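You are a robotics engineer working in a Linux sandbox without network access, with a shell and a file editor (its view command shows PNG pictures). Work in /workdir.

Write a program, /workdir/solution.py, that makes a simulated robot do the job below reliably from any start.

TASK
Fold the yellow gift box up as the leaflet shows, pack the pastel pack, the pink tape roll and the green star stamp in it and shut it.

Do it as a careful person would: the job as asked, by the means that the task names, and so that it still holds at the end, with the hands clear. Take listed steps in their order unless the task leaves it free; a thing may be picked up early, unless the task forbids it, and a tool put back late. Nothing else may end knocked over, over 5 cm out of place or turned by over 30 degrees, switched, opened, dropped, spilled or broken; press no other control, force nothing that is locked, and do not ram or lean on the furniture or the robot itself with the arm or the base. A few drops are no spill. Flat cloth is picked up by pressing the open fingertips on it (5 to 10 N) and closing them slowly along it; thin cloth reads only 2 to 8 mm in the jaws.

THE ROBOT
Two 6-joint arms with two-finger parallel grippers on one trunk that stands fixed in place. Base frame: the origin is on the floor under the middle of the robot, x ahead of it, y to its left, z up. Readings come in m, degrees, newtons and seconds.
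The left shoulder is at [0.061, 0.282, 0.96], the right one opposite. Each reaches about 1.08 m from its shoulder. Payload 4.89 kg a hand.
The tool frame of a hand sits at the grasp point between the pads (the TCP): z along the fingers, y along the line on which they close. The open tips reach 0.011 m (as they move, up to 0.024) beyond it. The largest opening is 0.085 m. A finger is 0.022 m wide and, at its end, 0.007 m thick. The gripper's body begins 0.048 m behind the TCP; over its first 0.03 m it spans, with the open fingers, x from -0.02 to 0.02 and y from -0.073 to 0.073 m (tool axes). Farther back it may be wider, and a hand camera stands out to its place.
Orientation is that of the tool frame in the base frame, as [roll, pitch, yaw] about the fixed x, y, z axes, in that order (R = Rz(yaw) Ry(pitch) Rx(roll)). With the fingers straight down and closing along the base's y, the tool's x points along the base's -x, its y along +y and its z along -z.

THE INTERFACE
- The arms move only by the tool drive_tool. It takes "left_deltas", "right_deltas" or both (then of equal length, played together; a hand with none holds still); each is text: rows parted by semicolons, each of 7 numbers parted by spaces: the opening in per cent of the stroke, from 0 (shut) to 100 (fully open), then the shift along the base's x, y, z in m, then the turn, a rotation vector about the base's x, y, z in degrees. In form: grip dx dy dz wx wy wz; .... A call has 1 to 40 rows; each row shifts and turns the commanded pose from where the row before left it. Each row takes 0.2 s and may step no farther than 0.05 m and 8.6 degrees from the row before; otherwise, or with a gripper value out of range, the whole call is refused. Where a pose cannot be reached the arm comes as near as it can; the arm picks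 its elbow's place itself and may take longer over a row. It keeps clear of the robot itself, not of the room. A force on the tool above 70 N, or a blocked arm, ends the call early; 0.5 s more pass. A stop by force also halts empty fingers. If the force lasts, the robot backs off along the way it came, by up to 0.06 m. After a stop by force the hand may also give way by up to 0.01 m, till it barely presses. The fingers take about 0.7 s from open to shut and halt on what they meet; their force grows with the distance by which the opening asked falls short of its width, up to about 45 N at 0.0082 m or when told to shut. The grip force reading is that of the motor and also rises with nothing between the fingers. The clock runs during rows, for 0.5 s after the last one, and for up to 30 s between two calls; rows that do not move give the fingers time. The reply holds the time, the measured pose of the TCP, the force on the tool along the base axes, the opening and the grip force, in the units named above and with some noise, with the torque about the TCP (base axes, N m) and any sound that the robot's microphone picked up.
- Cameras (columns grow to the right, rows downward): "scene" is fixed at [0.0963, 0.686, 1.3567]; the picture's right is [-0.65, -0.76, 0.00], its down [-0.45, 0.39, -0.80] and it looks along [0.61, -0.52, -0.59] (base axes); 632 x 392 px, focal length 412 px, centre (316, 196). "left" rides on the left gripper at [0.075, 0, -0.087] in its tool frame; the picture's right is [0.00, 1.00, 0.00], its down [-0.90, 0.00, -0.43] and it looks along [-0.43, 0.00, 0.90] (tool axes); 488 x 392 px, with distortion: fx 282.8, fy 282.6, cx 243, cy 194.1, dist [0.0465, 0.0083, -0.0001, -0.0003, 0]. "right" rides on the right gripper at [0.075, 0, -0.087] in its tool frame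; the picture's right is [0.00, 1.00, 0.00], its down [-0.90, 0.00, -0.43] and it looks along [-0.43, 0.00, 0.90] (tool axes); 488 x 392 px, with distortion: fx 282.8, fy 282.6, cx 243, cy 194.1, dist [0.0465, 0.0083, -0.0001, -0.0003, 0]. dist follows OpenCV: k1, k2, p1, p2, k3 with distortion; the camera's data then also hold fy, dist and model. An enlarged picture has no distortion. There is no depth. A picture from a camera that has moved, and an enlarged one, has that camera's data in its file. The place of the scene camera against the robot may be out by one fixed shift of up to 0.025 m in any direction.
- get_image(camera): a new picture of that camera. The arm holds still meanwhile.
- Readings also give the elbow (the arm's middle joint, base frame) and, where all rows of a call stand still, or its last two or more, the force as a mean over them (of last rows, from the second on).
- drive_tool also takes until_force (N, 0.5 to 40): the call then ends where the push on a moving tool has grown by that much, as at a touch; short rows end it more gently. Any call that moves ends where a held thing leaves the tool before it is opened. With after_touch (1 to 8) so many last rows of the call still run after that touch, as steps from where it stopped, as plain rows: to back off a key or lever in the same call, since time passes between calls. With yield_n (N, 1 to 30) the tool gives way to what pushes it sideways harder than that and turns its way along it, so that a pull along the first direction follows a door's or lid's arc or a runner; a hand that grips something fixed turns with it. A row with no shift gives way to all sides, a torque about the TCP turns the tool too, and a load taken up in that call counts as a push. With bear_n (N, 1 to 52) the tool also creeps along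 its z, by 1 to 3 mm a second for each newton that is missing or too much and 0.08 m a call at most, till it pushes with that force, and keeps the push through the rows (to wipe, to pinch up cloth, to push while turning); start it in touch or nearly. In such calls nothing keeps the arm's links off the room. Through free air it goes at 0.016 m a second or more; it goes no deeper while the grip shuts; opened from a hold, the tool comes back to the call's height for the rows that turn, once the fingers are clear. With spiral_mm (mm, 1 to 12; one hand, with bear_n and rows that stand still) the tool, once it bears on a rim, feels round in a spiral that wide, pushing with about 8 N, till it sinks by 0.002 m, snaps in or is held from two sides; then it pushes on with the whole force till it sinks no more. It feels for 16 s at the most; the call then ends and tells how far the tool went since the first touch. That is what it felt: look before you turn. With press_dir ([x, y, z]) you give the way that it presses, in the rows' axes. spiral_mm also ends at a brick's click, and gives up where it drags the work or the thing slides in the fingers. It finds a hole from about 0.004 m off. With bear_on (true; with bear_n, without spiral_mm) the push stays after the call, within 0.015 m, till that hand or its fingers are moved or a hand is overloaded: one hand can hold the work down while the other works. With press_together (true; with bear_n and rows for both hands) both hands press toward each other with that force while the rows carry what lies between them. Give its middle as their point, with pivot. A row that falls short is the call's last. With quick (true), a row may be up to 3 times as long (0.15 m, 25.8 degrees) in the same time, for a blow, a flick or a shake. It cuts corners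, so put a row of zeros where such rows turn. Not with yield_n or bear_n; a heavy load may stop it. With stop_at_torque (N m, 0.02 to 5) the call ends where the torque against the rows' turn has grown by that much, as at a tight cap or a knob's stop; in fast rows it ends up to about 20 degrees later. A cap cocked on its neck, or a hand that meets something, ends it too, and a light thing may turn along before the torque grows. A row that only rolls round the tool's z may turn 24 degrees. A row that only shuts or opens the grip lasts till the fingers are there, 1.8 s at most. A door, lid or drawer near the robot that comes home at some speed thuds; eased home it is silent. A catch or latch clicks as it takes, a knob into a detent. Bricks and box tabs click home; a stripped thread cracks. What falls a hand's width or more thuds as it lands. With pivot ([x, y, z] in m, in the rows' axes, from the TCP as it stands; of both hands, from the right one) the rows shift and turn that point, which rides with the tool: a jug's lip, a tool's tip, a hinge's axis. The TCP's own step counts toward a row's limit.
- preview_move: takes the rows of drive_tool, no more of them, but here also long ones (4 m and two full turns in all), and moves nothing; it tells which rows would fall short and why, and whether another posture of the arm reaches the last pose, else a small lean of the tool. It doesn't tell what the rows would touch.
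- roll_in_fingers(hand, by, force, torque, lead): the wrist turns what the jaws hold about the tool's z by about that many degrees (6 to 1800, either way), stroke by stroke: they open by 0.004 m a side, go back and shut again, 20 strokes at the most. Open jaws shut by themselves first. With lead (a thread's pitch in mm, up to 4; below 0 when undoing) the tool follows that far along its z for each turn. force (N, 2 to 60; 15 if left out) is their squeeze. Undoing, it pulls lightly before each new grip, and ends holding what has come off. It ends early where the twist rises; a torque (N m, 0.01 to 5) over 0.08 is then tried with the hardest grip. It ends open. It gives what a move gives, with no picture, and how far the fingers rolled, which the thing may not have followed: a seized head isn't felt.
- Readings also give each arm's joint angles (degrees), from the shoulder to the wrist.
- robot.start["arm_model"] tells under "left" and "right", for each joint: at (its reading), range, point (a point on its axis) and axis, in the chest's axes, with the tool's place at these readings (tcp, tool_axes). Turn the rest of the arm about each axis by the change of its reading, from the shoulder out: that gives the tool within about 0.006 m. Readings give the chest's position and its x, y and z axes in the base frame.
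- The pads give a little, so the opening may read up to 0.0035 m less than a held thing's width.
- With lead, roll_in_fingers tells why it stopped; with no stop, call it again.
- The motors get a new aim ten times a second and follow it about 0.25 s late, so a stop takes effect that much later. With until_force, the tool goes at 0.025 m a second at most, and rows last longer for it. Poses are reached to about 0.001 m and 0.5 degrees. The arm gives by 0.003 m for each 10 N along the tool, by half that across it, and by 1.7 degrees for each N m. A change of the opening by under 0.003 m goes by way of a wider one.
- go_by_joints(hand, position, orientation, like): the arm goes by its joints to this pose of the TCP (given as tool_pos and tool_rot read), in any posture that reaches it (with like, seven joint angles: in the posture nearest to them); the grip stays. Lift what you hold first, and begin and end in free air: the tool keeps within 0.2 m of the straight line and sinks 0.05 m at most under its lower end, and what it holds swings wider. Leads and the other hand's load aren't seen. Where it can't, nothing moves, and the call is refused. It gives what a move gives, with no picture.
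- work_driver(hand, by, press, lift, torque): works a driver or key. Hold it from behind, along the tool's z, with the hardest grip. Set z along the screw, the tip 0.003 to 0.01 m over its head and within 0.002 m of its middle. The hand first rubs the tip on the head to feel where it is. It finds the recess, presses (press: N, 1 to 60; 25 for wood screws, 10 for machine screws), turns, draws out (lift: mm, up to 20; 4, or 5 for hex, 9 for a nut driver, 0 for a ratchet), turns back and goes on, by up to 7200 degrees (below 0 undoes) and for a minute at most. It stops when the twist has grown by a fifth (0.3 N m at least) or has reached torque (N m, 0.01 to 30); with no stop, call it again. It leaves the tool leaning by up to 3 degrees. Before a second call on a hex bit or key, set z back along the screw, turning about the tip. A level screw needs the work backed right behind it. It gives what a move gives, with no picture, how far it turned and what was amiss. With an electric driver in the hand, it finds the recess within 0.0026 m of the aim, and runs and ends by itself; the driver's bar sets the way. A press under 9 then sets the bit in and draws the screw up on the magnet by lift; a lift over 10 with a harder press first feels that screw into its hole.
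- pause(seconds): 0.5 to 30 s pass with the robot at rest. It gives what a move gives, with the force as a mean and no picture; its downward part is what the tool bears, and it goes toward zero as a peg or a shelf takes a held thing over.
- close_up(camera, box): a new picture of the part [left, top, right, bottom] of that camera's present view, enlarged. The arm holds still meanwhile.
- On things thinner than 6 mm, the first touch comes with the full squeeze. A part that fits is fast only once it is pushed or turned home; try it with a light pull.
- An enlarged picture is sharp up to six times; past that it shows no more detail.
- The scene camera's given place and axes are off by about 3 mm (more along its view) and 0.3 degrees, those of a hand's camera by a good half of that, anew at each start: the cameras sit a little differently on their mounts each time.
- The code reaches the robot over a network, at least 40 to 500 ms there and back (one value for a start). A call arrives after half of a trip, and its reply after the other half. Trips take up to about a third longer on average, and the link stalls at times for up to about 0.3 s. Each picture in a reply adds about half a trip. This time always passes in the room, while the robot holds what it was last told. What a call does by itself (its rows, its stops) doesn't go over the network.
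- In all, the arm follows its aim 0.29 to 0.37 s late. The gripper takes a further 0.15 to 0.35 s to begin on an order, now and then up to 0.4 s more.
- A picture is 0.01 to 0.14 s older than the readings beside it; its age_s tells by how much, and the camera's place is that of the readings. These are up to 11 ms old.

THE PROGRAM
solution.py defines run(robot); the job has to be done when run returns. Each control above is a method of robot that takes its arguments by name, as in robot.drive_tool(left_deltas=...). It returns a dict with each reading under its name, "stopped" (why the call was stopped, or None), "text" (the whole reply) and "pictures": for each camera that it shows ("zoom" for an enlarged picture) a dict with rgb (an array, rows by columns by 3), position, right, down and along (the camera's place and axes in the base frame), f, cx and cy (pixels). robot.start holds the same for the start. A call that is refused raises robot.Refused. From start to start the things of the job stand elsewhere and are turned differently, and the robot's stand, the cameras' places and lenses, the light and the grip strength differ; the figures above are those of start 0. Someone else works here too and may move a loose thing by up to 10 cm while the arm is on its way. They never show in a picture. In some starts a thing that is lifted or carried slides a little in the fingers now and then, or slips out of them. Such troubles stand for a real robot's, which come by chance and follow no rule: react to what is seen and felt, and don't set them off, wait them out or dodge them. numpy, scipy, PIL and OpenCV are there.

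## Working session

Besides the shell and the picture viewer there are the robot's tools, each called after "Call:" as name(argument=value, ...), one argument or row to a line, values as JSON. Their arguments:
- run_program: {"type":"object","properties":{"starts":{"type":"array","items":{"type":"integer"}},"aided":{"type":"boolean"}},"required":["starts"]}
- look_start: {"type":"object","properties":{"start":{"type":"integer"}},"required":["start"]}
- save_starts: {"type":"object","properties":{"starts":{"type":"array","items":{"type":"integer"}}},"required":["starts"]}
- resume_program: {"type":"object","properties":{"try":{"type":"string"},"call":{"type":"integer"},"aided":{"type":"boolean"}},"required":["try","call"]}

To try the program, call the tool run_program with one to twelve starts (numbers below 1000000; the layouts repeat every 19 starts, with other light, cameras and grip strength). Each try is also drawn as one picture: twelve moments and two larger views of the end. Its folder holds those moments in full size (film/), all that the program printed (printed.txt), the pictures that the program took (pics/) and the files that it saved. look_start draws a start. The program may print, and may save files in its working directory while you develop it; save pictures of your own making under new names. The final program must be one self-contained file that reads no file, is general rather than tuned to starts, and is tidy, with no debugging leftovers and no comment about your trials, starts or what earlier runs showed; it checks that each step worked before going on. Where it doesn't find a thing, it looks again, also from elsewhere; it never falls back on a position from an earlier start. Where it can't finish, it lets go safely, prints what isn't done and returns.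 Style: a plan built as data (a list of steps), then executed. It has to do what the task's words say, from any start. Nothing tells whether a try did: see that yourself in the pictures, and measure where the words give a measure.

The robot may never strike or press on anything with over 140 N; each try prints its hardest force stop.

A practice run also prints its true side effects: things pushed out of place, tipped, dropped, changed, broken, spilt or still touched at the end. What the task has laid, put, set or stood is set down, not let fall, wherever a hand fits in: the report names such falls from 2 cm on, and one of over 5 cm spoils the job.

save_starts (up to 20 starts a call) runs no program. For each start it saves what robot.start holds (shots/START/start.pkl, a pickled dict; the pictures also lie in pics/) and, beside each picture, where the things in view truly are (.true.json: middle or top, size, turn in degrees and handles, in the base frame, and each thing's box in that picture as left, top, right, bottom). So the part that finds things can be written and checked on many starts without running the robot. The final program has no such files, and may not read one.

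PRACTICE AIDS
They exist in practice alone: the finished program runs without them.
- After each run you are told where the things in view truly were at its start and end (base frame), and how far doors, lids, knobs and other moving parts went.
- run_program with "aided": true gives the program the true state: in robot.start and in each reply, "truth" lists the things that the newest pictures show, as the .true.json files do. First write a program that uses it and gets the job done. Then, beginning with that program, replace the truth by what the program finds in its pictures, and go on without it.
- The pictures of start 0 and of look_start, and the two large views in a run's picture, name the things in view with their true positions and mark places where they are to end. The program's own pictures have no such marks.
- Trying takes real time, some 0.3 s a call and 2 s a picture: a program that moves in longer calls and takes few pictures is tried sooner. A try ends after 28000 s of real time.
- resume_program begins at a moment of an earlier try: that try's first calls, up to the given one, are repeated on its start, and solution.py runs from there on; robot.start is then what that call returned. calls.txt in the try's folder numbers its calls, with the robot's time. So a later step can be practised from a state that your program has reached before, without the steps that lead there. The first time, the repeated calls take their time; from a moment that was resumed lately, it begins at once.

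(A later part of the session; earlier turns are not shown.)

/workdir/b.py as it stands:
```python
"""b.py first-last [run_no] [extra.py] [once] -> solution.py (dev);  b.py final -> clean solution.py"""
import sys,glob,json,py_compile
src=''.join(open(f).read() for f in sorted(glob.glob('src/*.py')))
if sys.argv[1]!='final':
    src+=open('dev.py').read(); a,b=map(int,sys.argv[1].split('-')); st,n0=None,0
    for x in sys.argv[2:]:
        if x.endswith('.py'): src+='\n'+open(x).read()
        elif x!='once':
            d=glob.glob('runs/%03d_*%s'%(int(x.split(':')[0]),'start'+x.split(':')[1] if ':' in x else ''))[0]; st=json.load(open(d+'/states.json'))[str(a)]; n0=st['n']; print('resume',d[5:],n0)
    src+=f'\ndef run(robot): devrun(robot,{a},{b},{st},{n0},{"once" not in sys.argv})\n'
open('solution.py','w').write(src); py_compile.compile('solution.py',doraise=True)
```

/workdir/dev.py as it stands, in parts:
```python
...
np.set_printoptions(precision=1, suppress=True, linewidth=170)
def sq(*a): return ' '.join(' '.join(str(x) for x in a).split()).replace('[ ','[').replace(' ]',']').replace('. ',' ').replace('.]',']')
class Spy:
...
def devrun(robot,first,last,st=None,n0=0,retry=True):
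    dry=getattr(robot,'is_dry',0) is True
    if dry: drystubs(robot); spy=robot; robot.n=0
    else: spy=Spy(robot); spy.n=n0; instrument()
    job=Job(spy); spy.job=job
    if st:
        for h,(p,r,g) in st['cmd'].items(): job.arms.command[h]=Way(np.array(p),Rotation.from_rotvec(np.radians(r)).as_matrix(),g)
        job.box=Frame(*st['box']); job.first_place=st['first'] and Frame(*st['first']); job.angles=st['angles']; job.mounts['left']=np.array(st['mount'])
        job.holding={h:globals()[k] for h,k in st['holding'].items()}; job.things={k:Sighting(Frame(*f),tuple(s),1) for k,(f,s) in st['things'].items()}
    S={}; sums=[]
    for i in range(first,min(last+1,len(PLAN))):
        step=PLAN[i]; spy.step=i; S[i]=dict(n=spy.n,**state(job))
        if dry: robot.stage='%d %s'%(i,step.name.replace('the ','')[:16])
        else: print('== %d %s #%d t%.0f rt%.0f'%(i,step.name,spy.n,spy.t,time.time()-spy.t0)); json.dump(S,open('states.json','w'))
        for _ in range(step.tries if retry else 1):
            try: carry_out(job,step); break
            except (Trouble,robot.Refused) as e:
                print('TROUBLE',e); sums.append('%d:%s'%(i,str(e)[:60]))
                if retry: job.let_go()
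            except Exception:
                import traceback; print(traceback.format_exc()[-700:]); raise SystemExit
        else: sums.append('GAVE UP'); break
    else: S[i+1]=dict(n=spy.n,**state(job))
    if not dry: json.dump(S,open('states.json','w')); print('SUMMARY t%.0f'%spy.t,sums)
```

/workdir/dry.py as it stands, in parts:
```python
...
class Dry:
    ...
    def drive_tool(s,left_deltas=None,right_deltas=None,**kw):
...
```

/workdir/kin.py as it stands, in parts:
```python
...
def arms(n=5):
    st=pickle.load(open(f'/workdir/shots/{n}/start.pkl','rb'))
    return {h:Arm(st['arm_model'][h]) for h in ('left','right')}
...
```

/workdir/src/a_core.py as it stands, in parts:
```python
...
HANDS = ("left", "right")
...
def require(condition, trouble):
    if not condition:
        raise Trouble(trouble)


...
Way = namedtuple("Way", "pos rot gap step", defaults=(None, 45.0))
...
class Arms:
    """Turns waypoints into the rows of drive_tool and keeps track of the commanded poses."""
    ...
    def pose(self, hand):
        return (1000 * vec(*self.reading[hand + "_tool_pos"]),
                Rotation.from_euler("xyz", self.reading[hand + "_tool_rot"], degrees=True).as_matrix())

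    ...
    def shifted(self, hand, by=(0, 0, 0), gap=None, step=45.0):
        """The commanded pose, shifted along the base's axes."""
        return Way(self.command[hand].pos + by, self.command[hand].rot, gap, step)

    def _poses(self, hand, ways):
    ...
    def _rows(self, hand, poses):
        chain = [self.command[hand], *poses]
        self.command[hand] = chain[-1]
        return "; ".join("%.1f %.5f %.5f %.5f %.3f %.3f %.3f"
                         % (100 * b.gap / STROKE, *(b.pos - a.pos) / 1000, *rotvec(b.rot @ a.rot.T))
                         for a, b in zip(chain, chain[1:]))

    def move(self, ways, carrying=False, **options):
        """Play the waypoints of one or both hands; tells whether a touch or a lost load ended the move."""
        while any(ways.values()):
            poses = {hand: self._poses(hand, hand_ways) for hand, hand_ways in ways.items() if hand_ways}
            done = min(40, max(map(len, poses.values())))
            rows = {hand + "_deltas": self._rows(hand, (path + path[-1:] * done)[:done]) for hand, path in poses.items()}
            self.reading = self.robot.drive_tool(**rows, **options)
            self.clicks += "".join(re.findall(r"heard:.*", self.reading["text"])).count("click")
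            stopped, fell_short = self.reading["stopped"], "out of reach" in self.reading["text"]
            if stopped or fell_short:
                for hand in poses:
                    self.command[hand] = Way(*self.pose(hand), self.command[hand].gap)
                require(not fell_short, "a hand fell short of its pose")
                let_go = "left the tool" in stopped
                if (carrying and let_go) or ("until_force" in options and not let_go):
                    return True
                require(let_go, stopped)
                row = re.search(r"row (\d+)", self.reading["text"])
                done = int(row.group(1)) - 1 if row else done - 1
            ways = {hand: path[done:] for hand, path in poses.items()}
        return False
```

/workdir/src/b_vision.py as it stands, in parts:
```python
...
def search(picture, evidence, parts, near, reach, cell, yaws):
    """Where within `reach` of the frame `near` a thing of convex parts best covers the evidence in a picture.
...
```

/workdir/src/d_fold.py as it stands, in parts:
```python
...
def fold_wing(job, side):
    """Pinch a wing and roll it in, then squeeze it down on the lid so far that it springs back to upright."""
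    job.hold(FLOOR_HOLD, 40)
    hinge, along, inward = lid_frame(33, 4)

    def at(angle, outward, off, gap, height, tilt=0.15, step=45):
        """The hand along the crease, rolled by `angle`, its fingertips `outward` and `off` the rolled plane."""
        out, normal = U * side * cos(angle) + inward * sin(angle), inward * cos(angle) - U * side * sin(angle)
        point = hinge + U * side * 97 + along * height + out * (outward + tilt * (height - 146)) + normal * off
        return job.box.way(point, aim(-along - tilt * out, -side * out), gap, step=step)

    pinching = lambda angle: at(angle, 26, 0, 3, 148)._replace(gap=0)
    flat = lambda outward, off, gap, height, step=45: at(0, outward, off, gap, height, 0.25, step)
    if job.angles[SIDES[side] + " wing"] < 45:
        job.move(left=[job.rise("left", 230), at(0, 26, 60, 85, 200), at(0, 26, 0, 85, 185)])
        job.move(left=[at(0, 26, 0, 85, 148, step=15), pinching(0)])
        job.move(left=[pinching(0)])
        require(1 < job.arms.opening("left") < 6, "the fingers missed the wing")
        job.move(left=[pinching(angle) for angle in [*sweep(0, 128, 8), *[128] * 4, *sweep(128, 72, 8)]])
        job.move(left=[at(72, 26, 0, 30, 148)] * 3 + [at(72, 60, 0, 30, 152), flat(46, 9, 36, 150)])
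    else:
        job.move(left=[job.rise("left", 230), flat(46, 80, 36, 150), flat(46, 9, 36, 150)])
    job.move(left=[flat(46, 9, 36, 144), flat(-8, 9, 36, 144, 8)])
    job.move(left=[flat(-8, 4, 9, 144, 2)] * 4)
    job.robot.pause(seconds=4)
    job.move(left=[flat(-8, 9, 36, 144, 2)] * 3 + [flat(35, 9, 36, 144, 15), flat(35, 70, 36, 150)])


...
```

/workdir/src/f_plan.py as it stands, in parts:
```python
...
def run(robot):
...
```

```bash
cd /workdir
python3 - <<'EOF'
p='src/a_core.py'; s=open(p).read()
a=s.index("    def move(self, ways, carrying")
s=s[:a]+'''    def move(self, ways, carrying=False, **options):
        """Play the waypoints of one or both hands; tells whether a touch or a lost load ended the move."""
        poses = {hand: self._poses(hand, hand_ways) for hand, hand_ways in ways.items() if hand_ways}
        if not poses:
            return False
        done = min(40, max(map(len, poses.values())))
        rows = {hand + "_deltas": self._rows(hand, (path + path[-1:] * done)[:done]) for hand, path in poses.items()}
        self.reading = self.robot.drive_tool(**rows, **options)
        text, stopped = self.reading["text"], self.reading["stopped"]
        self.clicks += "".join(re.findall(r"heard:.*", text)).count("click")
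        if stopped or "out of reach" in text:
            # A stop makes the measured poses the commanded ones, so a hand that held the box has to press again.
            meant, self.command = self.command, {hand: Way(*self.pose(hand), self.command[hand].gap) for hand in HANDS}
            require(stopped, "a hand fell short of its pose")
            lost = "left the tool" in stopped
            require(lost or "until_force" in options, stopped)
            self.move({hand: [meant[hand]._replace(step=6)] * 2 for hand in HANDS if hand not in poses
                       and np.linalg.norm(meant[hand].pos - self.command[hand].pos) > 2})
            if carrying or not lost:
                return True
            row = re.search(r"row (\\d+)", text)
            done = max(1, int(row.group(1)) - 1) if row else done
        return self.move({hand: path[done:] for hand, path in poses.items()}, carrying, **options)
'''
open(p,'w').write(s)
p='src/d_fold.py'; s=open(p).read()
s=s.replace('''    job.move(left=[flat(46, 9, 36, 144), flat(-8, 9, 36, 144, 8)])
    job.move(left=[flat(-8, 4, 9, 144, 2)] * 4)
''','''    job.move(left=[flat(46, 9, 36, 144), flat(-8, 9, 36, 144, 8), flat(-8, 4, 9, 144)._replace(gap=36)])
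    job.move(left=[job.arms.shifted("left", gap=9)] * 3)
''').replace("job.move(left=[flat(-8, 9, 36, 144, 2)] * 3 + [","job.move(left=[job.arms.shifted(\"left\", gap=36)] * 3)\n    job.move(left=[flat(-8, 9, 36, 144), ")
open(p,'w').write(s)
EOF
grep -n -B3 -A3 'gap=36)\] \* 3' src/d_fold.py; python3 b.py 13-99 40 once
```

```text
257-    job.move(left=[flat(46, 9, 36, 144), flat(-8, 9, 36, 144, 8), flat(-8, 4, 9, 144)._replace(gap=36)])
258-    job.move(left=[job.arms.shifted("left", gap=9)] * 3)
259-    job.robot.pause(seconds=4)
260:    job.move(left=[job.arms.shifted("left", gap=36)] * 3)
261-    job.move(left=[flat(-8, 9, 36, 144), flat(35, 9, 36, 144, 15), flat(35, 70, 36, 150)])
262-
263-
resume 040_start0 110
```

Call:
resume_program(
  try="040_start0",
  call=110,
  aided=true,
)

```text
start 0: the program ran to its end; ended at 611 s after 100 calls; force stops 0; side effects: none; picture: runs/044_start0/film.png
truly, at the start (base frame, m): yellow gift box middle [0.778, 0.266, 0.741], turned 19.0 degrees; pastel pack middle [0.848, -0.118, 0.754], turned 93.0 degrees; yellow gift box inside top [0.778, 0.268, 0.743], turned 19.0 degrees; pink tape roll middle [0.939, -0.103, 0.754], turned 87.0 degrees; green star stamp middle [1.0, -0.145, 0.755], turned 75.0 degrees; yellow gift box left side middle [0.658, 0.225, 0.741], turned to 0.0 degrees (shut 90.0, open 0.0); yellow gift box left back ear middle [0.619, 0.34, 0.741], turned to 0.0 degrees (shut 90.0, open 0.0); yellow gift box back wall middle [0.739, 0.382, 0.741], turned to -0.0 degrees (shut 90.0, open 0.0); yellow gift box left front ear middle [0.698, 0.109, 0.741], turned to -0.0 degrees (shut 90.0, open 0.0); yellow gift box left lid wing middle [0.589, 0.458, 0.741], turned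 to 0.0 degrees (shut 90.0, open 0.0); yellow gift box front wall middle [0.818, 0.15, 0.741], turned to -0.0 degrees (shut 90.0, open 0.0); yellow gift box lid middle [0.701, 0.493, 0.741], turned to -0.0 degrees (shut 90.0, open 0.0); yellow gift box right side middle [0.899, 0.307, 0.741], turned to 0.0 degrees (shut 90.0, open 0.0); yellow gift box wall top middle [0.827, 0.123, 0.741], turned to -0.0 degrees (shut 90.0, open 0.0); yellow gift box right back ear middle [0.859, 0.423, 0.741], turned to 0.0 degrees (shut 90.0, open 0.0); yellow gift box inner wall middle [0.837, 0.096, 0.741], turned to 0.0 degrees (shut 90.0, open 0.0)
truly, at the end (base frame, m): yellow gift box wall top middle [0.736, 0.107, 0.793], turned to 90.3 degrees (shut 90.0, open 0.0); yellow gift box lid flap middle [0.734, 0.115, 0.774], turned to 87.9 degrees (shut 90.0, open 0.0); yellow gift box inner wall middle [0.735, 0.111, 0.767], turned to 88.9 degrees (shut 90.0, open 0.0); yellow gift box front wall middle [0.737, 0.104, 0.767], turned to 89.4 degrees (shut 90.0, open 0.0); yellow gift box lid middle [0.714, 0.205, 0.794], turned to 91.7 degrees (shut 90.0, open 0.0); yellow gift box left lid wing middle [0.622, 0.181, 0.774], turned to 95.6 degrees (shut 90.0, open 0.0); yellow gift box right lid wing middle [0.809, 0.223, 0.774], turned to 92.5 degrees (shut 90.0, open 0.0); yellow gift box left side middle [0.617, 0.176, 0.767], turned to 90.0 degrees (shut 90.0, open 0.0); yellow gift box right side middle [0.815, 0.221, 0.767], turned to 89.9 degrees (shut 90.0, open 0.0); yellow gift box back wall middle [0.694, 0.294, 0.767], turned to 87.5 degrees (shut 90.0, open 0.0); wooden board middle [0.913, -0.122, 0.745], turned 87.0 degrees; leaflet middle [1.08, 0.271, 0.873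], turned -76.0 degrees
truly, parts that move: yellow gift box left side turns from 90 (shut) to 0 (open) degrees: 0 at the start, 0 to 90.2 on the way, 90 at the end; yellow gift box left back ear turns from 90 (shut) to 0 (open) degrees: 0 at the start, -29.6 to 158.4 on the way, 90.3 at the end; yellow gift box back wall turns from 90 (shut) to 0 (open) degrees: -0 at the start, -2.7 to 90.5 on the way, 87.5 at the end; yellow gift box left front ear turns from 90 (shut) to 0 (open) degrees: -0 at the start, -29.6 to 144 on the way, 89.6 at the end; yellow gift box left lid wing turns from 90 (shut) to 0 (open) degrees: 0 at the start, -0.4 to 160.4 on the way, 95.6 at the end; yellow gift box front wall turns from 90 (shut) to 0 (open) degrees: -0 at the start, -0.1 to 90.6 on the way, 89.4 at the end; yellow gift box lid turns from 90 (shut) to 0 (open) degrees: -0 at the start, -1.4 to 92 on the way, 91.7 at the end; yellow gift box right side turns from 90 (shut) to 0 (open) degrees: 0 at the start, 0 to 90.1 on the way, 89.9 at the end
87.5 254.4 119.8] F[-1 2 1] w9.7 stopped in row 2 (left hand): the held thing left the tool; the commanded pose is now the measured one
#123 t370 r[-2.6 -16.8 2.7] F[2 -0 42] w0.0
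#124 t372 l[-88.4 252.7 121] F[1 5 4] w9.1
> look l moved1.3 133/0.92 #129 err[-1.2 0.4 0] -0.4 nwg~96 | nwg=96 lf=-3
== 14 fold the far wing in #129 t386 rt78
#131 t393 l[123.6 256.3 118.1] F[-0 0 -0] w2.7
#132 t394 l[123.6 256.3 118.2] F[-1 -0 0] w2.7
#133 t401 l[104.8 241.3 138.2] F[2 -0 2] w2.7
#135 t408 l[89.5 251.3 120.4] F[4 -1 -1] w35.9
#136 t410 l[89.4 250.9 120.8] F[0 2 2] w10.1
> look l moved2.0 134/0.93 #141 err[-2.2 -0 0] -0.3 fwg~94 | fwg=92
== 15 fold the tuck flap in #141 t423 rt138
#143 t431 l[-0.3 294.4 144.7] F[-1 -0 1] w3.0
#144 t432 l[-0.3 294.4 144.7] F[-1 -1 0] w3.0
#145 t437 l[-0.1 305.5 89.7] F[1 10 5] w3.0
#147 t444 l[0.3 272.3 158.5] F[0 3 2] w3.0
> look l moved0.7 135/0.95 #150 err[-1.7 -0.2 0] -0.4 tf~78 | bw=27 lf=78
== 16 pack the pastel pack #150 t451 rt188
  > see #153 True pack 0.89[0 -1] -3; roll 0.88[2 -2]
  > see #155 True pack 0.89[0 -1] +2; roll 0.93[2 -1]; stamp 0.90[5 -1] +0
#157 t470 r[64.2 -337 10.1] F[-0 -0 1] w67.9 TOUCH
#159 t474 r[64 -338 11.6] F[-0 -0 0] w50.7
#160 t479 r[11.2 44.8 70.6] F[0 0 -0] w50.7
#161 t483 r[13.2 44.2 8.5] F[-1 0 1] w50.7 TOUCH
  > see #165 True pack 0.77[2 -0] +0
== 17 pack the pink tape roll #165 t489 rt237
  > see #167 True roll 0.90[2 -3]
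  > see #169 True roll 0.91[1 -0]; stamp 0.89[1 -1] +5
#171 t502 r[155.5 -342.8 9.8] F[-0 -1 1] w62.2 TOUCH
#173 t506 r[156.4 -342.1 11.2] F[1 1 1] w42.7
#174 t512 r[-41 -23.5 71.8] F[-1 -0 -1] w42.7
#175 t516 r[-39.2 -25.2 8.4] F[0 1 -0] w42.7 TOUCH
  > see #179 True roll 0.87[0 2]
== 18 pack the green star stamp #179 t523 rt276
  > see #181 False roll 0.82[-0 1]
  > see #183 False 
  > see #185 True stamp 0.81[2 0] +5
  > see #187 True stamp 0.93[0 -1] +0
#189 t545 r[205.9 -396.6 10.1] F[-0 -1 2] w48.0 TOUCH
#191 t548 r[206.2 -397.9 12.2] F[0 0 -0] w30.0
#192 t554 r[15.2 -24.8 72.1] F[1 -1 0] w30.0
#193 t558 r[16 -23.6 9.4] F[-0 -0 1] w30.0 TOUCH
  > see #197 True roll 0.88[1 -0]; stamp 0.87[1 -0] -2
== 19 shut the lid #197 t566 rt324
> look l moved1.6 139/0.97 #200 err[-1 0.2 0] -0.6 | wt=86
#201 t578 r[1 -97.4 52.5] F[-6 -1 24] w0.0
#204 t596 l[-1.6 15.6 84.1] F[-0 1 0] w0.0
#205 t598 r[2.3 -98.2 53.5] F[-3 -7 25] w0.0
#206 t601 l[-1.3 10.6 53.3] F[-4 1 11] w0.0
> look l moved0.6 217/0.94 #210 err[-1.9 -0.9 0] -0.6 bw~88 l~92 | iw=89 l=92 lf=88 wt=90
SUMMARY t610 []
```

View /workdir/runs/044_start0/film.png

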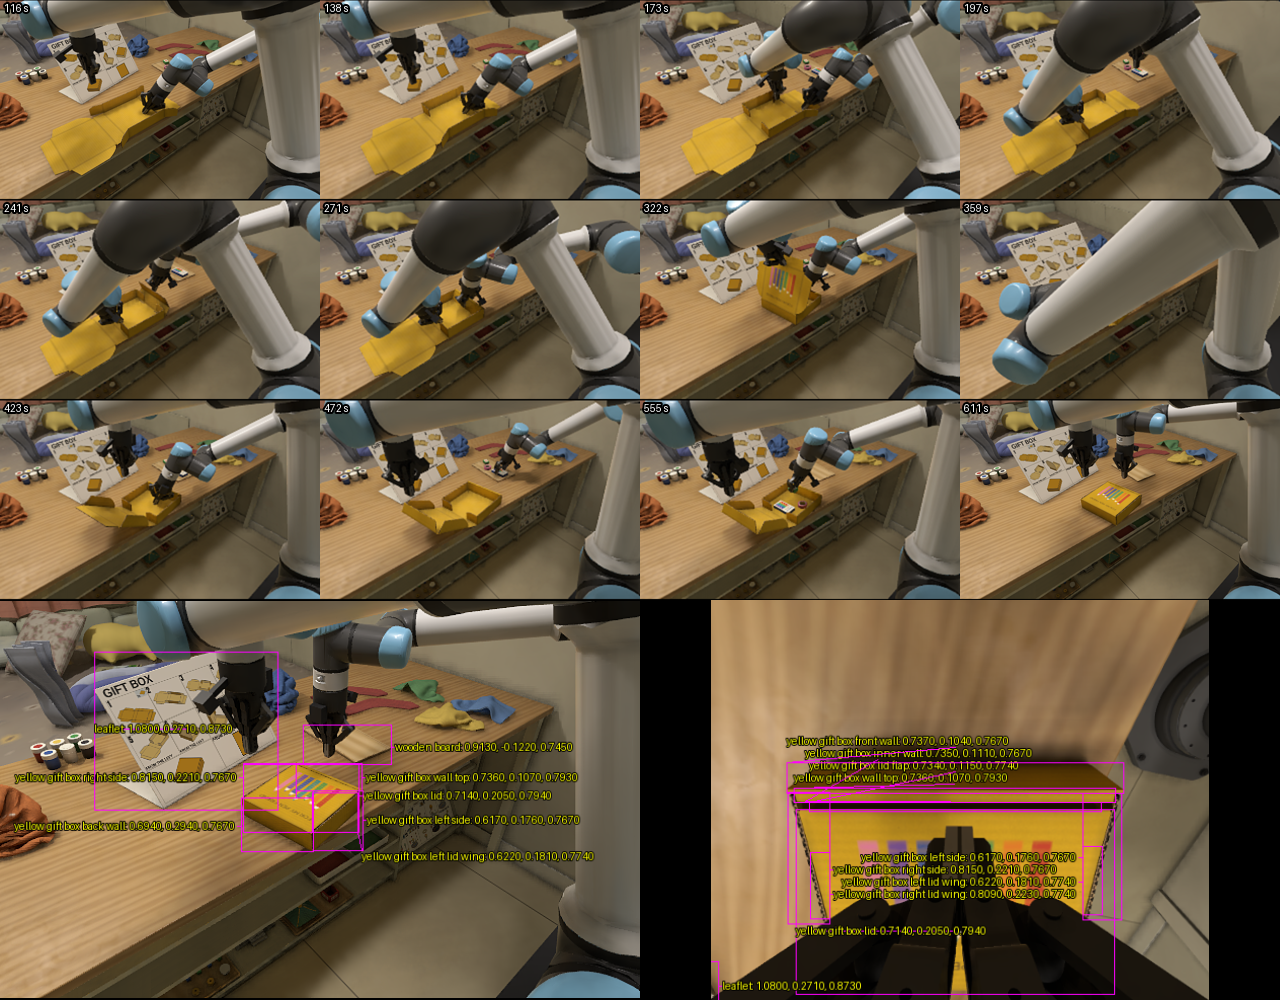

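```bash
cd /workdir && mkdir -p bak/044 && cp -r src dev.py bak/044/ && python3 b.py final && cp solution.py bak/044/; ls runs/044_start0/pics | grep png | tr '\n' ' '
```

```text
145_left.png 147_left.png 167_left.png 181_left.png 191_left.png 194_right.png 196_right.png 207_right.png 209_right.png 212_right.png 223_right.png 225_right.png 227_right.png 229_right.png 231_right.png 242_right.png 245_left.png 256_left.png 
```

```bash
cd /workdir && python3 - <<'EOF'
s=open('dev.py').read()
s=s.replace("def sq(*a)","""_print=print
def print(*a):
    t=' '.join(str(x) for x in a); open('log.txt','a').write(t+'\\n')
    if t.startswith(('SUMMARY','Traceback')) or 'Error' in t: _print(t)
def sq(*a)""",1)
s=s.replace("print('SUMMARY t%.0f'%spy.t,sums)","print('SUMMARY t%.0f rt%.0f'%(spy.t,time.time()-spy.t0),sums)")
open('dev.py','w').write(s)
EOF
cat > last.sh <<'EOF'
#!/bin/bash
# last.sh run[:start] first-last [regex]
r=${1%%:*}; st=${1#*:}; [ "$st" = "$1" ] && st='*'
d=$(ls -d /workdir/runs/$(printf %03d $r)_start$st | tail -1); a=${2%-*}; b=${2#*-}
awk -v a=$a -v b=$b '/^== /{s=$2} s>=a&&s<=b' $d/log.txt | cut -c1-170 | grep -E "${3:-.}"
EOF
python3 b.py 0-99
```

```text
(no output)
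```

Call:
run_program(
  starts=[1,3,8,12],
  aided=true,
)

```text
start 1: the program ran to its end; ended at 710 s after 261 calls; force stops 0; side effects: none; picture: runs/045_start1/film.png
truly, at the start (base frame, m): yellow gift box middle [0.802, 0.263, 0.741], turned -6.0 degrees; pastel pack middle [0.804, -0.106, 0.754], turned -30.0 degrees; yellow gift box inside top [0.803, 0.265, 0.743], turned -6.0 degrees; pink tape roll middle [0.767, -0.191, 0.754], turned -36.0 degrees; green star stamp middle [0.7, -0.219, 0.755], turned -48.0 degrees; yellow gift box left front ear middle [0.664, 0.154, 0.741], turned to -0.0 degrees (shut 90.0, open 0.0); wooden board middle [0.766, -0.159, 0.745], turned -36.0 degrees; yellow gift box left side middle [0.676, 0.276, 0.741], turned to 0.0 degrees (shut 90.0, open 0.0); yellow gift box left back ear middle [0.688, 0.397, 0.741], turned to 0.0 degrees (shut 90.0, open 0.0); yellow face cloth middle [0.741, -0.42, 0.755]; yellow gift box front wall middle [0.79, 0.141, 0.741], turned to -0.0 degrees (shut 90.0, open 0.0); yellow gift box wall top middle [0.787, 0.113, 0.741], turned to -0.0 degrees (shut 90.0, open 0.0); yellow gift box inner wall middle [0.784, 0.084, 0.741], turned to 0.0 degrees (shut 90.0, open 0.0); yellow gift box back wall middle [0.815, 0.385, 0.741], turned to -0.0 degrees (shut 90.0, open 0.0); yellow gift box left lid wing middle [0.71, 0.516, 0.741], turned to 0.0 degrees (shut 90.0, open 0.0)
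truly, at the end (base frame, m): yellow gift box middle [0.712, 0.198, 0.741], turned 13.0 degrees; pastel pack middle [0.713, 0.245, 0.751], turned -77.0 degrees; yellow gift box inside top [0.712, 0.2, 0.743], turned 13.0 degrees; pink tape roll middle [0.679, 0.168, 0.751], turned -37.0 degrees; green star stamp middle [0.732, 0.18, 0.752], turned -77.0 degrees; yellow gift box wall top middle [0.733, 0.107, 0.792], turned to 93.1 degrees (shut 90.0, open 0.0); yellow gift box front wall middle [0.734, 0.104, 0.767], turned to 89.5 degrees (shut 90.0, open 0.0); yellow gift box inner wall middle [0.733, 0.111, 0.767], turned to 86.1 degrees (shut 90.0, open 0.0); yellow gift box lid flap middle [0.693, 0.279, 0.964], turned to 78.4 degrees (shut 90.0, open 0.0); yellow gift box left side middle [0.613, 0.175, 0.767], turned to 89.9 degrees (shut 90.0, open 0.0); yellow gift box right side middle [0.811, 0.221, 0.767], turned to 89.7 degrees (shut 90.0, open 0.0); yellow gift box lid middle [0.686, 0.311, 0.872], turned to 46.7 degrees (shut 90.0, open 0.0); yellow gift box left lid wing middle [0.595, 0.269, 0.873], turned to 88.5 degrees (shut 90.0, open 0.0); yellow gift box right lid wing middle [0.785, 0.314, 0.873], turned to 88.8 degrees (shut 90.0, open 0.0); wooden board middle [0.766, -0.159, 0.745], turned -36.0 degrees; yellow gift box left back ear middle [0.62, 0.272, 0.767], turned to 89.3 degrees (shut 90.0, open 0.0)
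truly, parts that move: yellow gift box left front ear turns from 90 (shut) to 0 (open) degrees: -0 at the start, -58.3 to 145.8 on the way, 89.6 at the end; yellow gift box left side turns from 90 (shut) to 0 (open) degrees: 0 at the start, 0 to 154.6 on the way, 89.9 at the end; yellow gift box left back ear turns from 90 (shut) to 0 (open) degrees: 0 at the start, -58.3 to 157.8 on the way, 89.3 at the end; yellow gift box front wall turns from 90 (shut) to 0 (open) degrees: -0 at the start, -0 to 90.5 on the way, 89.5 at the end; yellow gift box wall top turns from 90 (shut) to 0 (open) degrees: -0 at the start, -0 to 97.4 on the way, 93.1 at the end; yellow gift box inner wall turns from 90 (shut) to 0 (open) degrees: 0 at the start, -1.2 to 109.8 on the way, 86.1 at the end; yellow gift box back wall turns from 90 (shut) to 0 (open) degrees: -0 at the start, -0.2 to 90.5 on the way, 75.4 at the end; yellow gift box left lid wing turns from 90 (shut) to 0 (open) degrees: 0 at the start, -0.4 to 151 on the way, 88.5 at the end
SUMMARY t710 rt991 ['9:the front wall stands at 19 degrees', '19:the lid did not go down', '19:the box is not to be seen', '19:a hand fell short of its pose', 'GAVE UP']

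start 3: the program ran to its end; ended at 372 s after 144 calls; force stops 0; side effects: none; picture: runs/045_start3/film.png
truly, at the start (base frame, m): yellow gift box middle [0.801, 0.128, 0.741], turned -10.0 degrees; pastel pack middle [0.732, -0.259, 0.754], turned 30.0 degrees; yellow gift box inside top [0.801, 0.129, 0.743], turned -10.0 degrees; pink tape roll middle [0.787, -0.333, 0.754], turned 24.0 degrees; green star stamp middle [0.777, -0.406, 0.755], turned 12.0 degrees; yellow gift box left side middle [0.676, 0.151, 0.741], turned to 0.0 degrees (shut 90.0, open 0.0); yellow gift box left front ear middle [0.654, 0.03, 0.741], turned to -0.0 degrees (shut 90.0, open 0.0); yellow gift box left back ear middle [0.698, 0.27, 0.741], turned to 0.0 degrees (shut 90.0, open 0.0); yellow gift box front wall middle [0.778, 0.007, 0.741], turned to -0.0 degrees (shut 90.0, open 0.0); yellow gift box wall top middle [0.773, -0.021, 0.741], turned to -0.0 degrees (shut 90.0, open 0.0); wooden board middle [0.758, -0.318, 0.745], turned 24.0 degrees; yellow gift box inner wall middle [0.768, -0.049, 0.741], turned to 0.0 degrees (shut 90.0, open 0.0); yellow gift box back wall middle [0.823, 0.248, 0.741], turned to -0.0 degrees (shut 90.0, open 0.0); yellow gift box left lid wing middle [0.73, 0.388, 0.741], turned to 0.0 degrees (shut 90.0, open 0.0); yellow gift box right side middle [0.926, 0.104, 0.741], turned to 0.0 degrees (shut 90.0, open 0.0); yellow gift box right front ear middle [0.903, -0.016, 0.741], turned to -0.0 degrees (shut 90.0, open 0.0)
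truly, at the end (base frame, m): yellow gift box middle [0.712, 0.209, 0.741], turned 0.0 degrees; pastel pack middle [0.732, -0.259, 0.754], turned 30.0 degrees; yellow gift box inside top [0.712, 0.211, 0.743], turned 0.0 degrees; pink tape roll middle [0.787, -0.333, 0.754], turned 24.0 degrees; green star stamp middle [0.777, -0.406, 0.755], turned 12.0 degrees; yellow gift box right back ear middle [0.788, 0.302, 0.77], turned to 92.3 degrees (shut 90.0, open 0.0); yellow gift box left back ear middle [0.635, 0.302, 0.771], turned to 90.7 degrees (shut 90.0, open 0.0); yellow gift box back wall middle [0.712, 0.332, 0.742], turned to 0.0 degrees (shut 90.0, open 0.0); yellow gift box right side middle [0.817, 0.209, 0.767], turned to 83.7 degrees (shut 90.0, open 0.0); yellow gift box left side middle [0.607, 0.209, 0.767], turned to 81.0 degrees (shut 90.0, open 0.0); yellow gift box inner wall middle [0.712, 0.077, 0.809], turned to -0.2 degrees (shut 90.0, open 0.0); yellow gift box right front ear middle [0.788, 0.113, 0.77], turned to 84.5 degrees (shut 90.0, open 0.0); yellow gift box left front ear middle [0.635, 0.111, 0.771], turned to 80.1 degrees (shut 90.0, open 0.0); yellow gift box front wall middle [0.712, 0.094, 0.759], turned to 44.1 degrees (shut 90.0, open 0.0); yellow gift box wall top middle [0.712, 0.076, 0.781], turned to 47.2 degrees (shut 90.0, open 0.0); yellow gift box lid middle [0.712, 0.449, 0.742], turned to -0.0 degrees (shut 90.0, open 0.0)
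truly, parts that move: yellow gift box left side turns from 90 (shut) to 0 (open) degrees: 0 at the start, 0 to 151.8 on the way, 81 at the end; yellow gift box left front ear turns from 90 (shut) to 0 (open) degrees: -0 at the start, -48.5 to 139.3 on the way, 80.1 at the end; yellow gift box left back ear turns from 90 (shut) to 0 (open) degrees: 0 at the start, -48.4 to 157.1 on the way, 90.7 at the end; yellow gift box front wall turns from 90 (shut) to 0 (open) degrees: -0 at the start, -0.1 to 85.7 on the way, 44.1 at the end; yellow gift box wall top turns from 90 (shut) to 0 (open) degrees: -0 at the start, -0 to 89 on the way, 47.2 at the end; yellow gift box inner wall turns from 90 (shut) to 0 (open) degrees: 0 at the start, -6.1 to 16.8 on the way, -0.2 at the end; yellow gift box back wall turns from 90 (shut) to 0 (open) degrees: -0 at the start, -0.3 to 0.3 on the way, 0 at the end; yellow gift box left lid wing turns from 90 (shut) to 0 (open) degrees: 0 at the start, 0 to 0 on the way, 0 at the end
SUMMARY t372 rt518 ['10:the tabs did not click home', '10:a hand fell short of its pose', '10:the box is not to be seen', 'GAVE UP']

start 8: the program ran to its end; ended at 665 s after 267 calls; force stops 0; side effects: gift box lid is still touched; picture: runs/045_start8/film.png
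truly, at the start (base frame, m): yellow gift box middle [0.782, 0.051, 0.741], turned -19.0 degrees; pastel pack middle [0.873, -0.301, 0.754], turned -77.0 degrees; yellow gift box inside top [0.782, 0.053, 0.743], turned -19.0 degrees; pink tape roll middle [0.786, -0.332, 0.754], turned -83.0 degrees; green star stamp middle [0.719, -0.302, 0.755], turned -95.0 degrees; yellow gift box left side middle [0.662, 0.093, 0.741], turned to 0.0 degrees (shut 90.0, open 0.0); yellow gift box left back ear middle [0.702, 0.208, 0.741], turned to 0.0 degrees (shut 90.0, open 0.0); yellow gift box left front ear middle [0.621, -0.022, 0.741], turned to -0.0 degrees (shut 90.0, open 0.0); yellow gift box left lid wing middle [0.751, 0.319, 0.741], turned to 0.0 degrees (shut 90.0, open 0.0); yellow gift box back wall middle [0.822, 0.167, 0.741], turned to -0.0 degrees (shut 90.0, open 0.0); yellow gift box front wall middle [0.741, -0.064, 0.741], turned to -0.0 degrees (shut 90.0, open 0.0); yellow gift box lid middle [0.861, 0.277, 0.741], turned to 0.0 degrees (shut 90.0, open 0.0); yellow gift box wall top middle [0.732, -0.091, 0.741], turned to -0.0 degrees (shut 90.0, open 0.0); yellow gift box inner wall middle [0.722, -0.118, 0.741], turned to 0.0 degrees (shut 90.0, open 0.0); yellow gift box right side middle [0.902, 0.009, 0.741], turned to 0.0 degrees (shut 90.0, open 0.0); yellow gift box right back ear middle [0.942, 0.124, 0.741], turned to 0.0 degrees (shut 90.0, open 0.0)
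truly, at the end (base frame, m): yellow gift box middle [0.712, 0.147, 0.741], turned 14.0 degrees; pastel pack middle [0.713, 0.193, 0.751], turned -78.0 degrees; yellow gift box inside top [0.712, 0.148, 0.743], turned 14.0 degrees; pink tape roll middle [0.679, 0.116, 0.751], turned -68.0 degrees; green star stamp middle [0.734, 0.129, 0.752], turned -77.0 degrees; yellow gift box lid middle [0.692, 0.231, 0.88], turned to 28.0 degrees (shut 90.0, open 0.0); yellow gift box lid flap middle [0.702, 0.19, 0.968], turned to 77.7 degrees (shut 90.0, open 0.0); yellow gift box wall top middle [0.734, 0.056, 0.793], turned to 77.5 degrees (shut 90.0, open 0.0); yellow gift box left lid wing middle [0.603, 0.189, 0.879], turned to 92.8 degrees (shut 90.0, open 0.0); yellow gift box right lid wing middle [0.794, 0.236, 0.879], turned to 78.6 degrees (shut 90.0, open 0.0); yellow gift box front wall middle [0.735, 0.052, 0.767], turned to 89.6 degrees (shut 90.0, open 0.0); yellow gift box inner wall middle [0.733, 0.059, 0.769], turned to 101.5 degrees (shut 90.0, open 0.0); yellow gift box left front ear middle [0.664, 0.039, 0.767], turned to 89.6 degrees (shut 90.0, open 0.0); yellow gift box back wall middle [0.688, 0.247, 0.766], turned to 75.8 degrees (shut 90.0, open 0.0); yellow gift box right back ear middle [0.762, 0.254, 0.768], turned to 91.1 degrees (shut 90.0, open 0.0); yellow gift box left back ear middle [0.62, 0.219, 0.767], turned to 92.8 degrees (shut 90.0, open 0.0)
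truly, parts that move: yellow gift box left side turns from 90 (shut) to 0 (open) degrees: 0 at the start, 0 to 155.3 on the way, 90.1 at the end; yellow gift box left back ear turns from 90 (shut) to 0 (open) degrees: 0 at the start, -60.5 to 159.7 on the way, 92.8 at the end; yellow gift box left front ear turns from 90 (shut) to 0 (open) degrees: -0 at the start, -60.5 to 143.7 on the way, 89.6 at the end; yellow gift box left lid wing turns from 90 (shut) to 0 (open) degrees: 0 at the start, -0.2 to 158.4 on the way, 92.8 at the end; yellow gift box back wall turns from 90 (shut) to 0 (open) degrees: -0 at the start, -3 to 90.8 on the way, 75.8 at the end; yellow gift box front wall turns from 90 (shut) to 0 (open) degrees: -0 at the start, -0.1 to 90.5 on the way, 89.6 at the end; yellow gift box lid turns from 90 (shut) to 0 (open) degrees: 0 at the start, -1.6 to 40.3 on the way, 28 at the end; yellow gift box wall top turns from 90 (shut) to 0 (open) degrees: -0 at the start, -0 to 89.5 on the way, 77.5 at the end
SUMMARY t665 rt1004 ['10:the tabs did not click home', '19:a wing caught on a side wall', '19:a wing caught on a side wall', '19:a wing caught on a side wall', 'GAVE UP']

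start 12: the program ran to its end; ended at 401 s after 157 calls; force stops 1, the hardest at 70 N; side effects: none; picture: runs/045_start12/film.png
truly, at the start (base frame, m): yellow gift box middle [0.691, 0.284, 0.741], turned 6.0 degrees; pastel pack middle [0.602, -0.055, 0.754], turned 108.0 degrees; yellow gift box inside top [0.691, 0.286, 0.743], turned 6.0 degrees; pink tape roll middle [0.685, -0.016, 0.754], turned 102.0 degrees; green star stamp middle [0.755, -0.04, 0.755], turned 90.0 degrees; wooden board middle [0.665, -0.041, 0.745], turned 102.0 degrees; yellow gift box left back ear middle [0.552, 0.392, 0.741], turned to 0.0 degrees (shut 90.0, open 0.0); yellow gift box left side middle [0.564, 0.271, 0.741], turned to 0.0 degrees (shut 90.0, open 0.0); yellow gift box left front ear middle [0.577, 0.149, 0.741], turned to -0.0 degrees (shut 90.0, open 0.0); yellow gift box inner wall middle [0.709, 0.105, 0.741], turned to 0.0 degrees (shut 90.0, open 0.0); yellow face cloth middle [0.691, -0.37, 0.755]; yellow gift box wall top middle [0.706, 0.133, 0.741], turned to -0.0 degrees (shut 90.0, open 0.0); yellow gift box left lid wing middle [0.55, 0.513, 0.741], turned to 0.0 degrees (shut 90.0, open 0.0); yellow gift box back wall middle [0.679, 0.405, 0.741], turned to -0.0 degrees (shut 90.0, open 0.0); yellow gift box front wall middle [0.703, 0.162, 0.741], turned to -0.0 degrees (shut 90.0, open 0.0); yellow gift box lid middle [0.667, 0.522, 0.741], turned to 0.0 degrees (shut 90.0, open 0.0)
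truly, at the end (base frame, m): yellow gift box middle [0.635, 0.383, 0.741], turned 1.0 degrees; pastel pack middle [0.602, -0.055, 0.754], turned 108.0 degrees; yellow gift box inside top [0.635, 0.385, 0.743], turned 1.0 degrees; pink tape roll middle [0.685, -0.016, 0.754], turned 102.0 degrees; green star stamp middle [0.755, -0.04, 0.755], turned 90.0 degrees; yellow gift box inner wall middle [0.639, 0.237, 0.786], turned to 29.7 degrees (shut 90.0, open 0.0); yellow gift box left back ear middle [0.56, 0.474, 0.768], turned to 91.3 degrees (shut 90.0, open 0.0); yellow gift box right back ear middle [0.707, 0.478, 0.768], turned to 90.5 degrees (shut 90.0, open 0.0); yellow gift box wall top middle [0.639, 0.236, 0.758], turned to 51.1 degrees (shut 90.0, open 0.0); yellow gift box left side middle [0.533, 0.381, 0.767], turned to 87.8 degrees (shut 90.0, open 0.0); yellow gift box back wall middle [0.633, 0.506, 0.741], turned to -0.0 degrees (shut 90.0, open 0.0); yellow gift box right side middle [0.738, 0.386, 0.767], turned to 87.8 degrees (shut 90.0, open 0.0); yellow gift box left front ear middle [0.564, 0.285, 0.768], turned to 82.3 degrees (shut 90.0, open 0.0); yellow gift box front wall middle [0.638, 0.262, 0.748], turned to 14.8 degrees (shut 90.0, open 0.0); yellow gift box right front ear middle [0.711, 0.288, 0.768], turned to 82.8 degrees (shut 90.0, open 0.0); yellow gift box lid middle [0.63, 0.623, 0.741], turned to 0.0 degrees (shut 90.0, open 0.0)
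truly, parts that move: yellow gift box left back ear turns from 90 (shut) to 0 (open) degrees: 0 at the start, -51 to 159.1 on the way, 91.3 at the end; yellow gift box left side turns from 90 (shut) to 0 (open) degrees: 0 at the start, 0 to 152.5 on the way, 87.8 at the end; yellow gift box left front ear turns from 90 (shut) to 0 (open) degrees: -0 at the start, -51 to 143.2 on the way, 82.3 at the end; yellow gift box inner wall turns from 90 (shut) to 0 (open) degrees: 0 at the start, 0 to 89.6 on the way, 29.7 at the end; yellow gift box wall top turns from 90 (shut) to 0 (open) degrees: -0 at the start, -0 to 94.5 on the way, 51.1 at the end; yellow gift box left lid wing turns from 90 (shut) to 0 (open) degrees: 0 at the start, 0 to 0 on the way, 0 at the end; yellow gift box back wall turns from 90 (shut) to 0 (open) degrees: -0 at the start, -0.7 to 0.3 on the way, -0 at the end; yellow gift box front wall turns from 90 (shut) to 0 (open) degrees: -0 at the start, -0.1 to 90.5 on the way, 14.8 at the end
SUMMARY t401 rt541 ['2:stopped in row 23 (left hand): the force on the tool passed ', '10:the inner wall did not come down', '10:the tabs did not click home', '10:the tabs did not click home', 'GAVE UP']
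```

```bash
cd /workdir; ./last.sh 45:1 2-10 'look|TROUB|==|click' | cut -c1-150; ./last.sh 45:1 13-15 look; ./last.sh 45:1 19-19
```

```text
== 2 raise the near side #12 t25 rt35
> look l moved3.5 131/0.96 #20 err[0.9 -0.4 -0.1] +0.1 ns~94 | nbe=-31 nfe=-31 ns=91
== 3 draw the box near #20 t55 rt87
> look l moved3.0 138/0.99 #22 err[0.4 -0.7 -0.1] -0.0 |
> look l moved0.7 136/0.97 #29 err[1.3 -0.3 -0.1] +0.2 |
== 4 raise the far side #29 t73 rt109
> look l moved0.1 135/0.97 #31 err[1.2 -0.3 -0.1] +0.2 |
> look l moved0.8 125/0.84 125/0.84 124/0.84 125/0.84 124/0.84 #42 err[-0.2 0 -0.1] -0.0 fs~90 | fbe=-14 ffe=-14 fs=86
== 5 fold the far back ear in #42 t114 rt165
> look l moved1.1 141/0.97 #49 err[0.6 0.1 -0.1] +0.1 fbe~90 | fbe=93 fs=82
== 6 fold the near back ear in #49 t135 rt195
> look l moved1.1 138/0.97 #54 err[0.5 0.3 -0.1] -0.3 nbe~90 | nbe=92 ns=85
== 7 fold the far front ear in #54 t153 rt218
> look l moved0.9 137/0.96 #56 err[0.9 0.8 -0.1] +0.0 |
> look l moved0.8 136/0.96 #64 err[0.5 0.8 -0.1] -0.1 ffe~85 | ffe=84 fs=87
== 8 fold the near front ear in #64 t182 rt254
> look r moved0.0 111/0.85 #67 err[0.5 0.8 -0.1] +0.1 |
> look r moved0.0 104/0.84 104/0.84 104/0.84 104/0.84 104/0.84 #74 err[0.5 0.8 -0.1] -0.1 nfe~85 | nfe=84 ns=89
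== 9 raise the front wall #74 t212 rt291
> look r moved0.0 27/0.23 27/0.23 50/0.33 57/0.45 37/0.27 101/0.64 101/0.64 121/0.65 132/0.82 131/0.81 #87 err[0.5 -0.2 -0.1] -0.1 fw~19 wt~33 | fw=25
TROUBLE the front wall stands at 19 degrees
> look r moved0.0 75/0.61 75/0.61 40/0.29 #96 err[2.5 -4.1 -0.1] -0.1 | wt=27
> look r moved0.0 67/0.50 67/0.50 65/0.49 66/0.49 67/0.50 152/0.82 152/0.82 142/0.80 162/0.83 162/0.83 #106 err[2.5 -5.1 -0.1] -0.1 fw~51 wt~51 | fw=4
== 10 roll the inner wall over #106 t304 rt411
#110 t321 r[9.1 -88 16.7] F[2 -1 3] w14.7 heard: click, click
> look r moved0.0 117/0.91 #114 err[1.4 -7.2 -0.1] -0.9 fw~89 iw~92 | fw=90 iw=97 nfe=90 ffe=90 fs=90 wt=82
> look l moved0.3 131/0.98 #131 err[0.1 1.1 -0.1] -0.1 | bw=32
> look l moved1.7 137/0.96 #145 err[0.1 0.9 -0.1] -0.1 nwg~92 |
> look l moved1.6 136/0.95 #157 err[0.4 0.8 -0.1] +0.0 fwg~92 |
> look l moved0.8 135/0.96 #167 err[0.3 0.6 -0.1] +0.1 tf~78 | bw=28 lf=78
== 19 shut the lid #223 t623 rt847
> look l moved2.3 135/0.96 #226 err[-0.4 0.8 -0.1] +0.1 | nwg=89 fwg=89
#227 t634 r[-0.1 -99.7 51.7] F[-4 -2 24] w0.0
#230 t651 l[-0.7 15.1 83.5] F[-0 1 2] w0.0
#231 t653 r[0.5 -100.1 53.4] F[-6 -4 27] w0.0
#232 t655 l[-0.1 11.4 73.3] F[1 1 1] w0.0 TOUCH
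#233 t657 r[1 -99.1 53.2] F[-3 -5 27] w0.0
TROUBLE the lid did not go down
#238 t666 r[1.2 -98.9 53.2] F[-3 -3 27] w0.0
> look l moved0.0 21/0.16 21/0.16 82/0.41 73/0.28 73/0.28 7/0.05 21/0.14 21/0.14 0/0.00 #247 err[-0.4 0.8 -0.1] +0.1 | iw=86 l=47 wt=93
TROUBLE the box is not to be seen
#255 t700 l[-0.8 173.5 268.7] F[-0 -0 -0] w0.0 left hand out of reach, approached as far as the arm can: row 12 (row 12: joint 6 at its end (1 is at the shoulder); short 
> look l moved0.0 #255 err[-0.4 0.8 -0.1] +0.1 |
TROUBLE a hand fell short of its pose
SUMMARY t710 rt991 ['9:the front wall stands at 19 degrees', '19:the lid did not go down', '19:the box is not to be seen', '19:a hand fell short of its pose', 'GAVE UP']
```

```bash
cd /workdir && ./last.sh 45:3 2-8 'look|TROUB' | cut -c1-150; ./last.sh 45:3 9-10
```

```text
> look l moved3.7 134/0.96 #20 err[1.1 -0.3 -0] +0.1 ns~92 | nbe=-24 nfe=-24 ns=89
> look l moved4.2 138/0.98 #22 err[0.8 -1.4 -0] +0.1 |
> look l moved3.3 137/0.96 #29 err[1.5 -0.8 -0] +0.3 |
> look l moved0.3 135/0.94 #31 err[1.6 -0.8 -0] +0.3 |
> look l moved2.7 123/0.84 123/0.84 124/0.84 123/0.84 124/0.84 #41 err[1.3 -0.4 -0] +0.1 fs~90 | fbe=-13 ffe=-13 fs=86
> look l moved1.2 138/0.96 #47 err[2.1 0.5 -0] +0.2 fbe~90 | fbe=93 fs=81
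> look l moved0.5 136/0.95 #52 err[1.8 0.6 -0] +0.1 nbe~90 | nbe=91 ns=84
> look l moved1.5 138/0.98 #54 err[1.8 -0.2 -0] +0.3 |
> look l moved1.0 136/0.96 #62 err[1.2 0.8 -0] +0.1 ffe~85 | ffe=85 fs=87
> look r moved0.0 120/0.92 #65 err[1.2 0.8 -0] +0.1 |
> look r moved0.0 105/0.84 105/0.84 105/0.84 105/0.84 105/0.84 #72 err[1.2 0.8 -0] -0.1 nfe~85 | nfe=80 ns=89
== 9 raise the front wall #72 t202 rt298
#73 t204 l[0.7 59.6 3.1] F[-6 -5 39] w0.4
#74 t206 l[0.7 59.7 3.1] F[-2 -6 39] w0.4
#75 t210 r[0.6 -213.6 0.6] F[-1 -10 1] w0.0
#76 t211 r[1.2 -212.6 1] F[-1 -14 1] w0.0
#77 t215 r[1.2 -197.5 41.8] F[-1 -8 4] w0.0
#79 t225 r[1.7 -119.3 90.9] F[-1 -3 1] w0.0
#80 t228 r[1.3 -56.4 52.5] F[-0 1 5] w0.0
> look r moved25.5 68/0.51 68/0.51 69/0.51 72/0.55 37/0.23 #84 err[2.7 -24.9 -0] -1.0 fw~57 wt~79 | fw=47 iw=6 nfe=86 wt=50
== 10 roll the inner wall over #84 t239 rt356
#85 t242 l[-3 84.6 3.1] F[-3 -3 38] w0.4
#86 t243 l[-3 84.6 3.1] F[-0 -6 38] w0.4
#87 t250 r[12.8 -75.1 82.6] F[1 -3 3] w85.0
#88 t253 r[14.2 -80.6 63.8] F[1 -2 3] w43.2 stopped in row 13 (right hand): the held thing left the tool; the commanded pose is now the measured one
#89 t255 l[-1.8 85.4 3] F[3 -4 41] w0.4
#90 t259 r[10.1 -88.3 24.7] F[-5 -20 25] w35.6
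#91 t262 r[10.2 -91.1 32.4] F[-5 -21 36] w14.5
#92 t264 r[10.2 -98.5 26.3] F[-1 -16 23] w12.5
#93 t267 r[10.1 -92.8 32] F[-2 -6 33] w12.5
#94 t269 r[10.3 -97.9 27.1] F[-3 -16 23] w12.0
#95 t271 r[10.3 -91.8 32.9] F[-3 -8 34] w12.3
#96 t273 r[10.4 -97.7 27.3] F[-3 -15 25] w12.1
#97 t276 r[10.3 -91.7 33.1] F[-3 -6 35] w12.1
#98 t277 r[10 -89 35.4] F[-2 -1 42] w12.3
#100 t284 r[2.4 -90.8 78.1] F[7 -6 7] w3.2
TROUBLE the tabs did not click home
#101 t286 l[-2.8 89 3.2] F[-1 5 41] w0.4
> look r moved20.2 55/0.54 55/0.54 23/0.16 #109 err[5.6 -30.9 -0] -3.2 | iw=-1 nfe=80 ns=81 fs=84 wt=43
> look r moved0.0 68/0.59 68/0.59 30/0.20 #112 err[5.6 -30.9 -0] -3.2 |
#113 t306 l[-1 59.2 3.1] F[-5 -9 44] w0.4
#114 t307 l[-1 59.3 3.2] F[2 -6 37] w0.4
#115 t314 r[9.1 -75.5 78.2] F[-0 -2 2] w85.0
#116 t317 r[11.1 -88.9 62.8] F[-0 -1 1] w49.6 stopped in row 9 (right hand): the held thing left the tool; the commanded pose is now the measured one
#117 t319 l[0.3 60.1 3.2] F[5 -6 33] w0.4
#118 t324 r[9.9 -87.3 22.8] F[-5 -19 17] w34.3
#119 t326 r[9.5 -88.9 31.3] F[-2 -17 32] w14.1
#120 t329 r[10 -94.2 25.9] F[-1 -6 17] w13.0
#121 t331 r[9.5 -89.2 31.9] F[-3 1 27] w13.0
#122 t333 r[9.9 -94.1 26.9] F[-2 -7 19] w12.0
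#123 t335 r[9.6 -88.9 32.8] F[-2 0 29] w12.0
#124 t338 r[10 -94.6 27] F[-4 -8 20] w12.0
#125 t340 r[9.8 -88.9 33] F[-5 -2 30] w12.0
#126 t341 r[9.5 -87.5 34.9] F[-6 -1 36] w12.6
#127 t344 r[8.6 -83.9 38.6] F[0 1 0] w30.4 right hand out of reach, approached as far as the arm can: row 1 (row 1: the arm can't take that pose from this posture; short 
TROUBLE a hand fell short of its pose
#128 t346 l[-0.9 63.6 3.2] F[3 2 33] w0.4
> look r moved0.0 60/0.47 60/0.47 32/0.25 72/0.50 72/0.50 15/0.11 #138 err[8.5 -38.9 -0] -3.5 | fw=44 wt=47
TROUBLE the box is not to be seen
SUMMARY t372 rt518 ['10:the tabs did not click home', '10:a hand fell short of its pose', '10:the box is not to be seen', 'GAVE UP']
```

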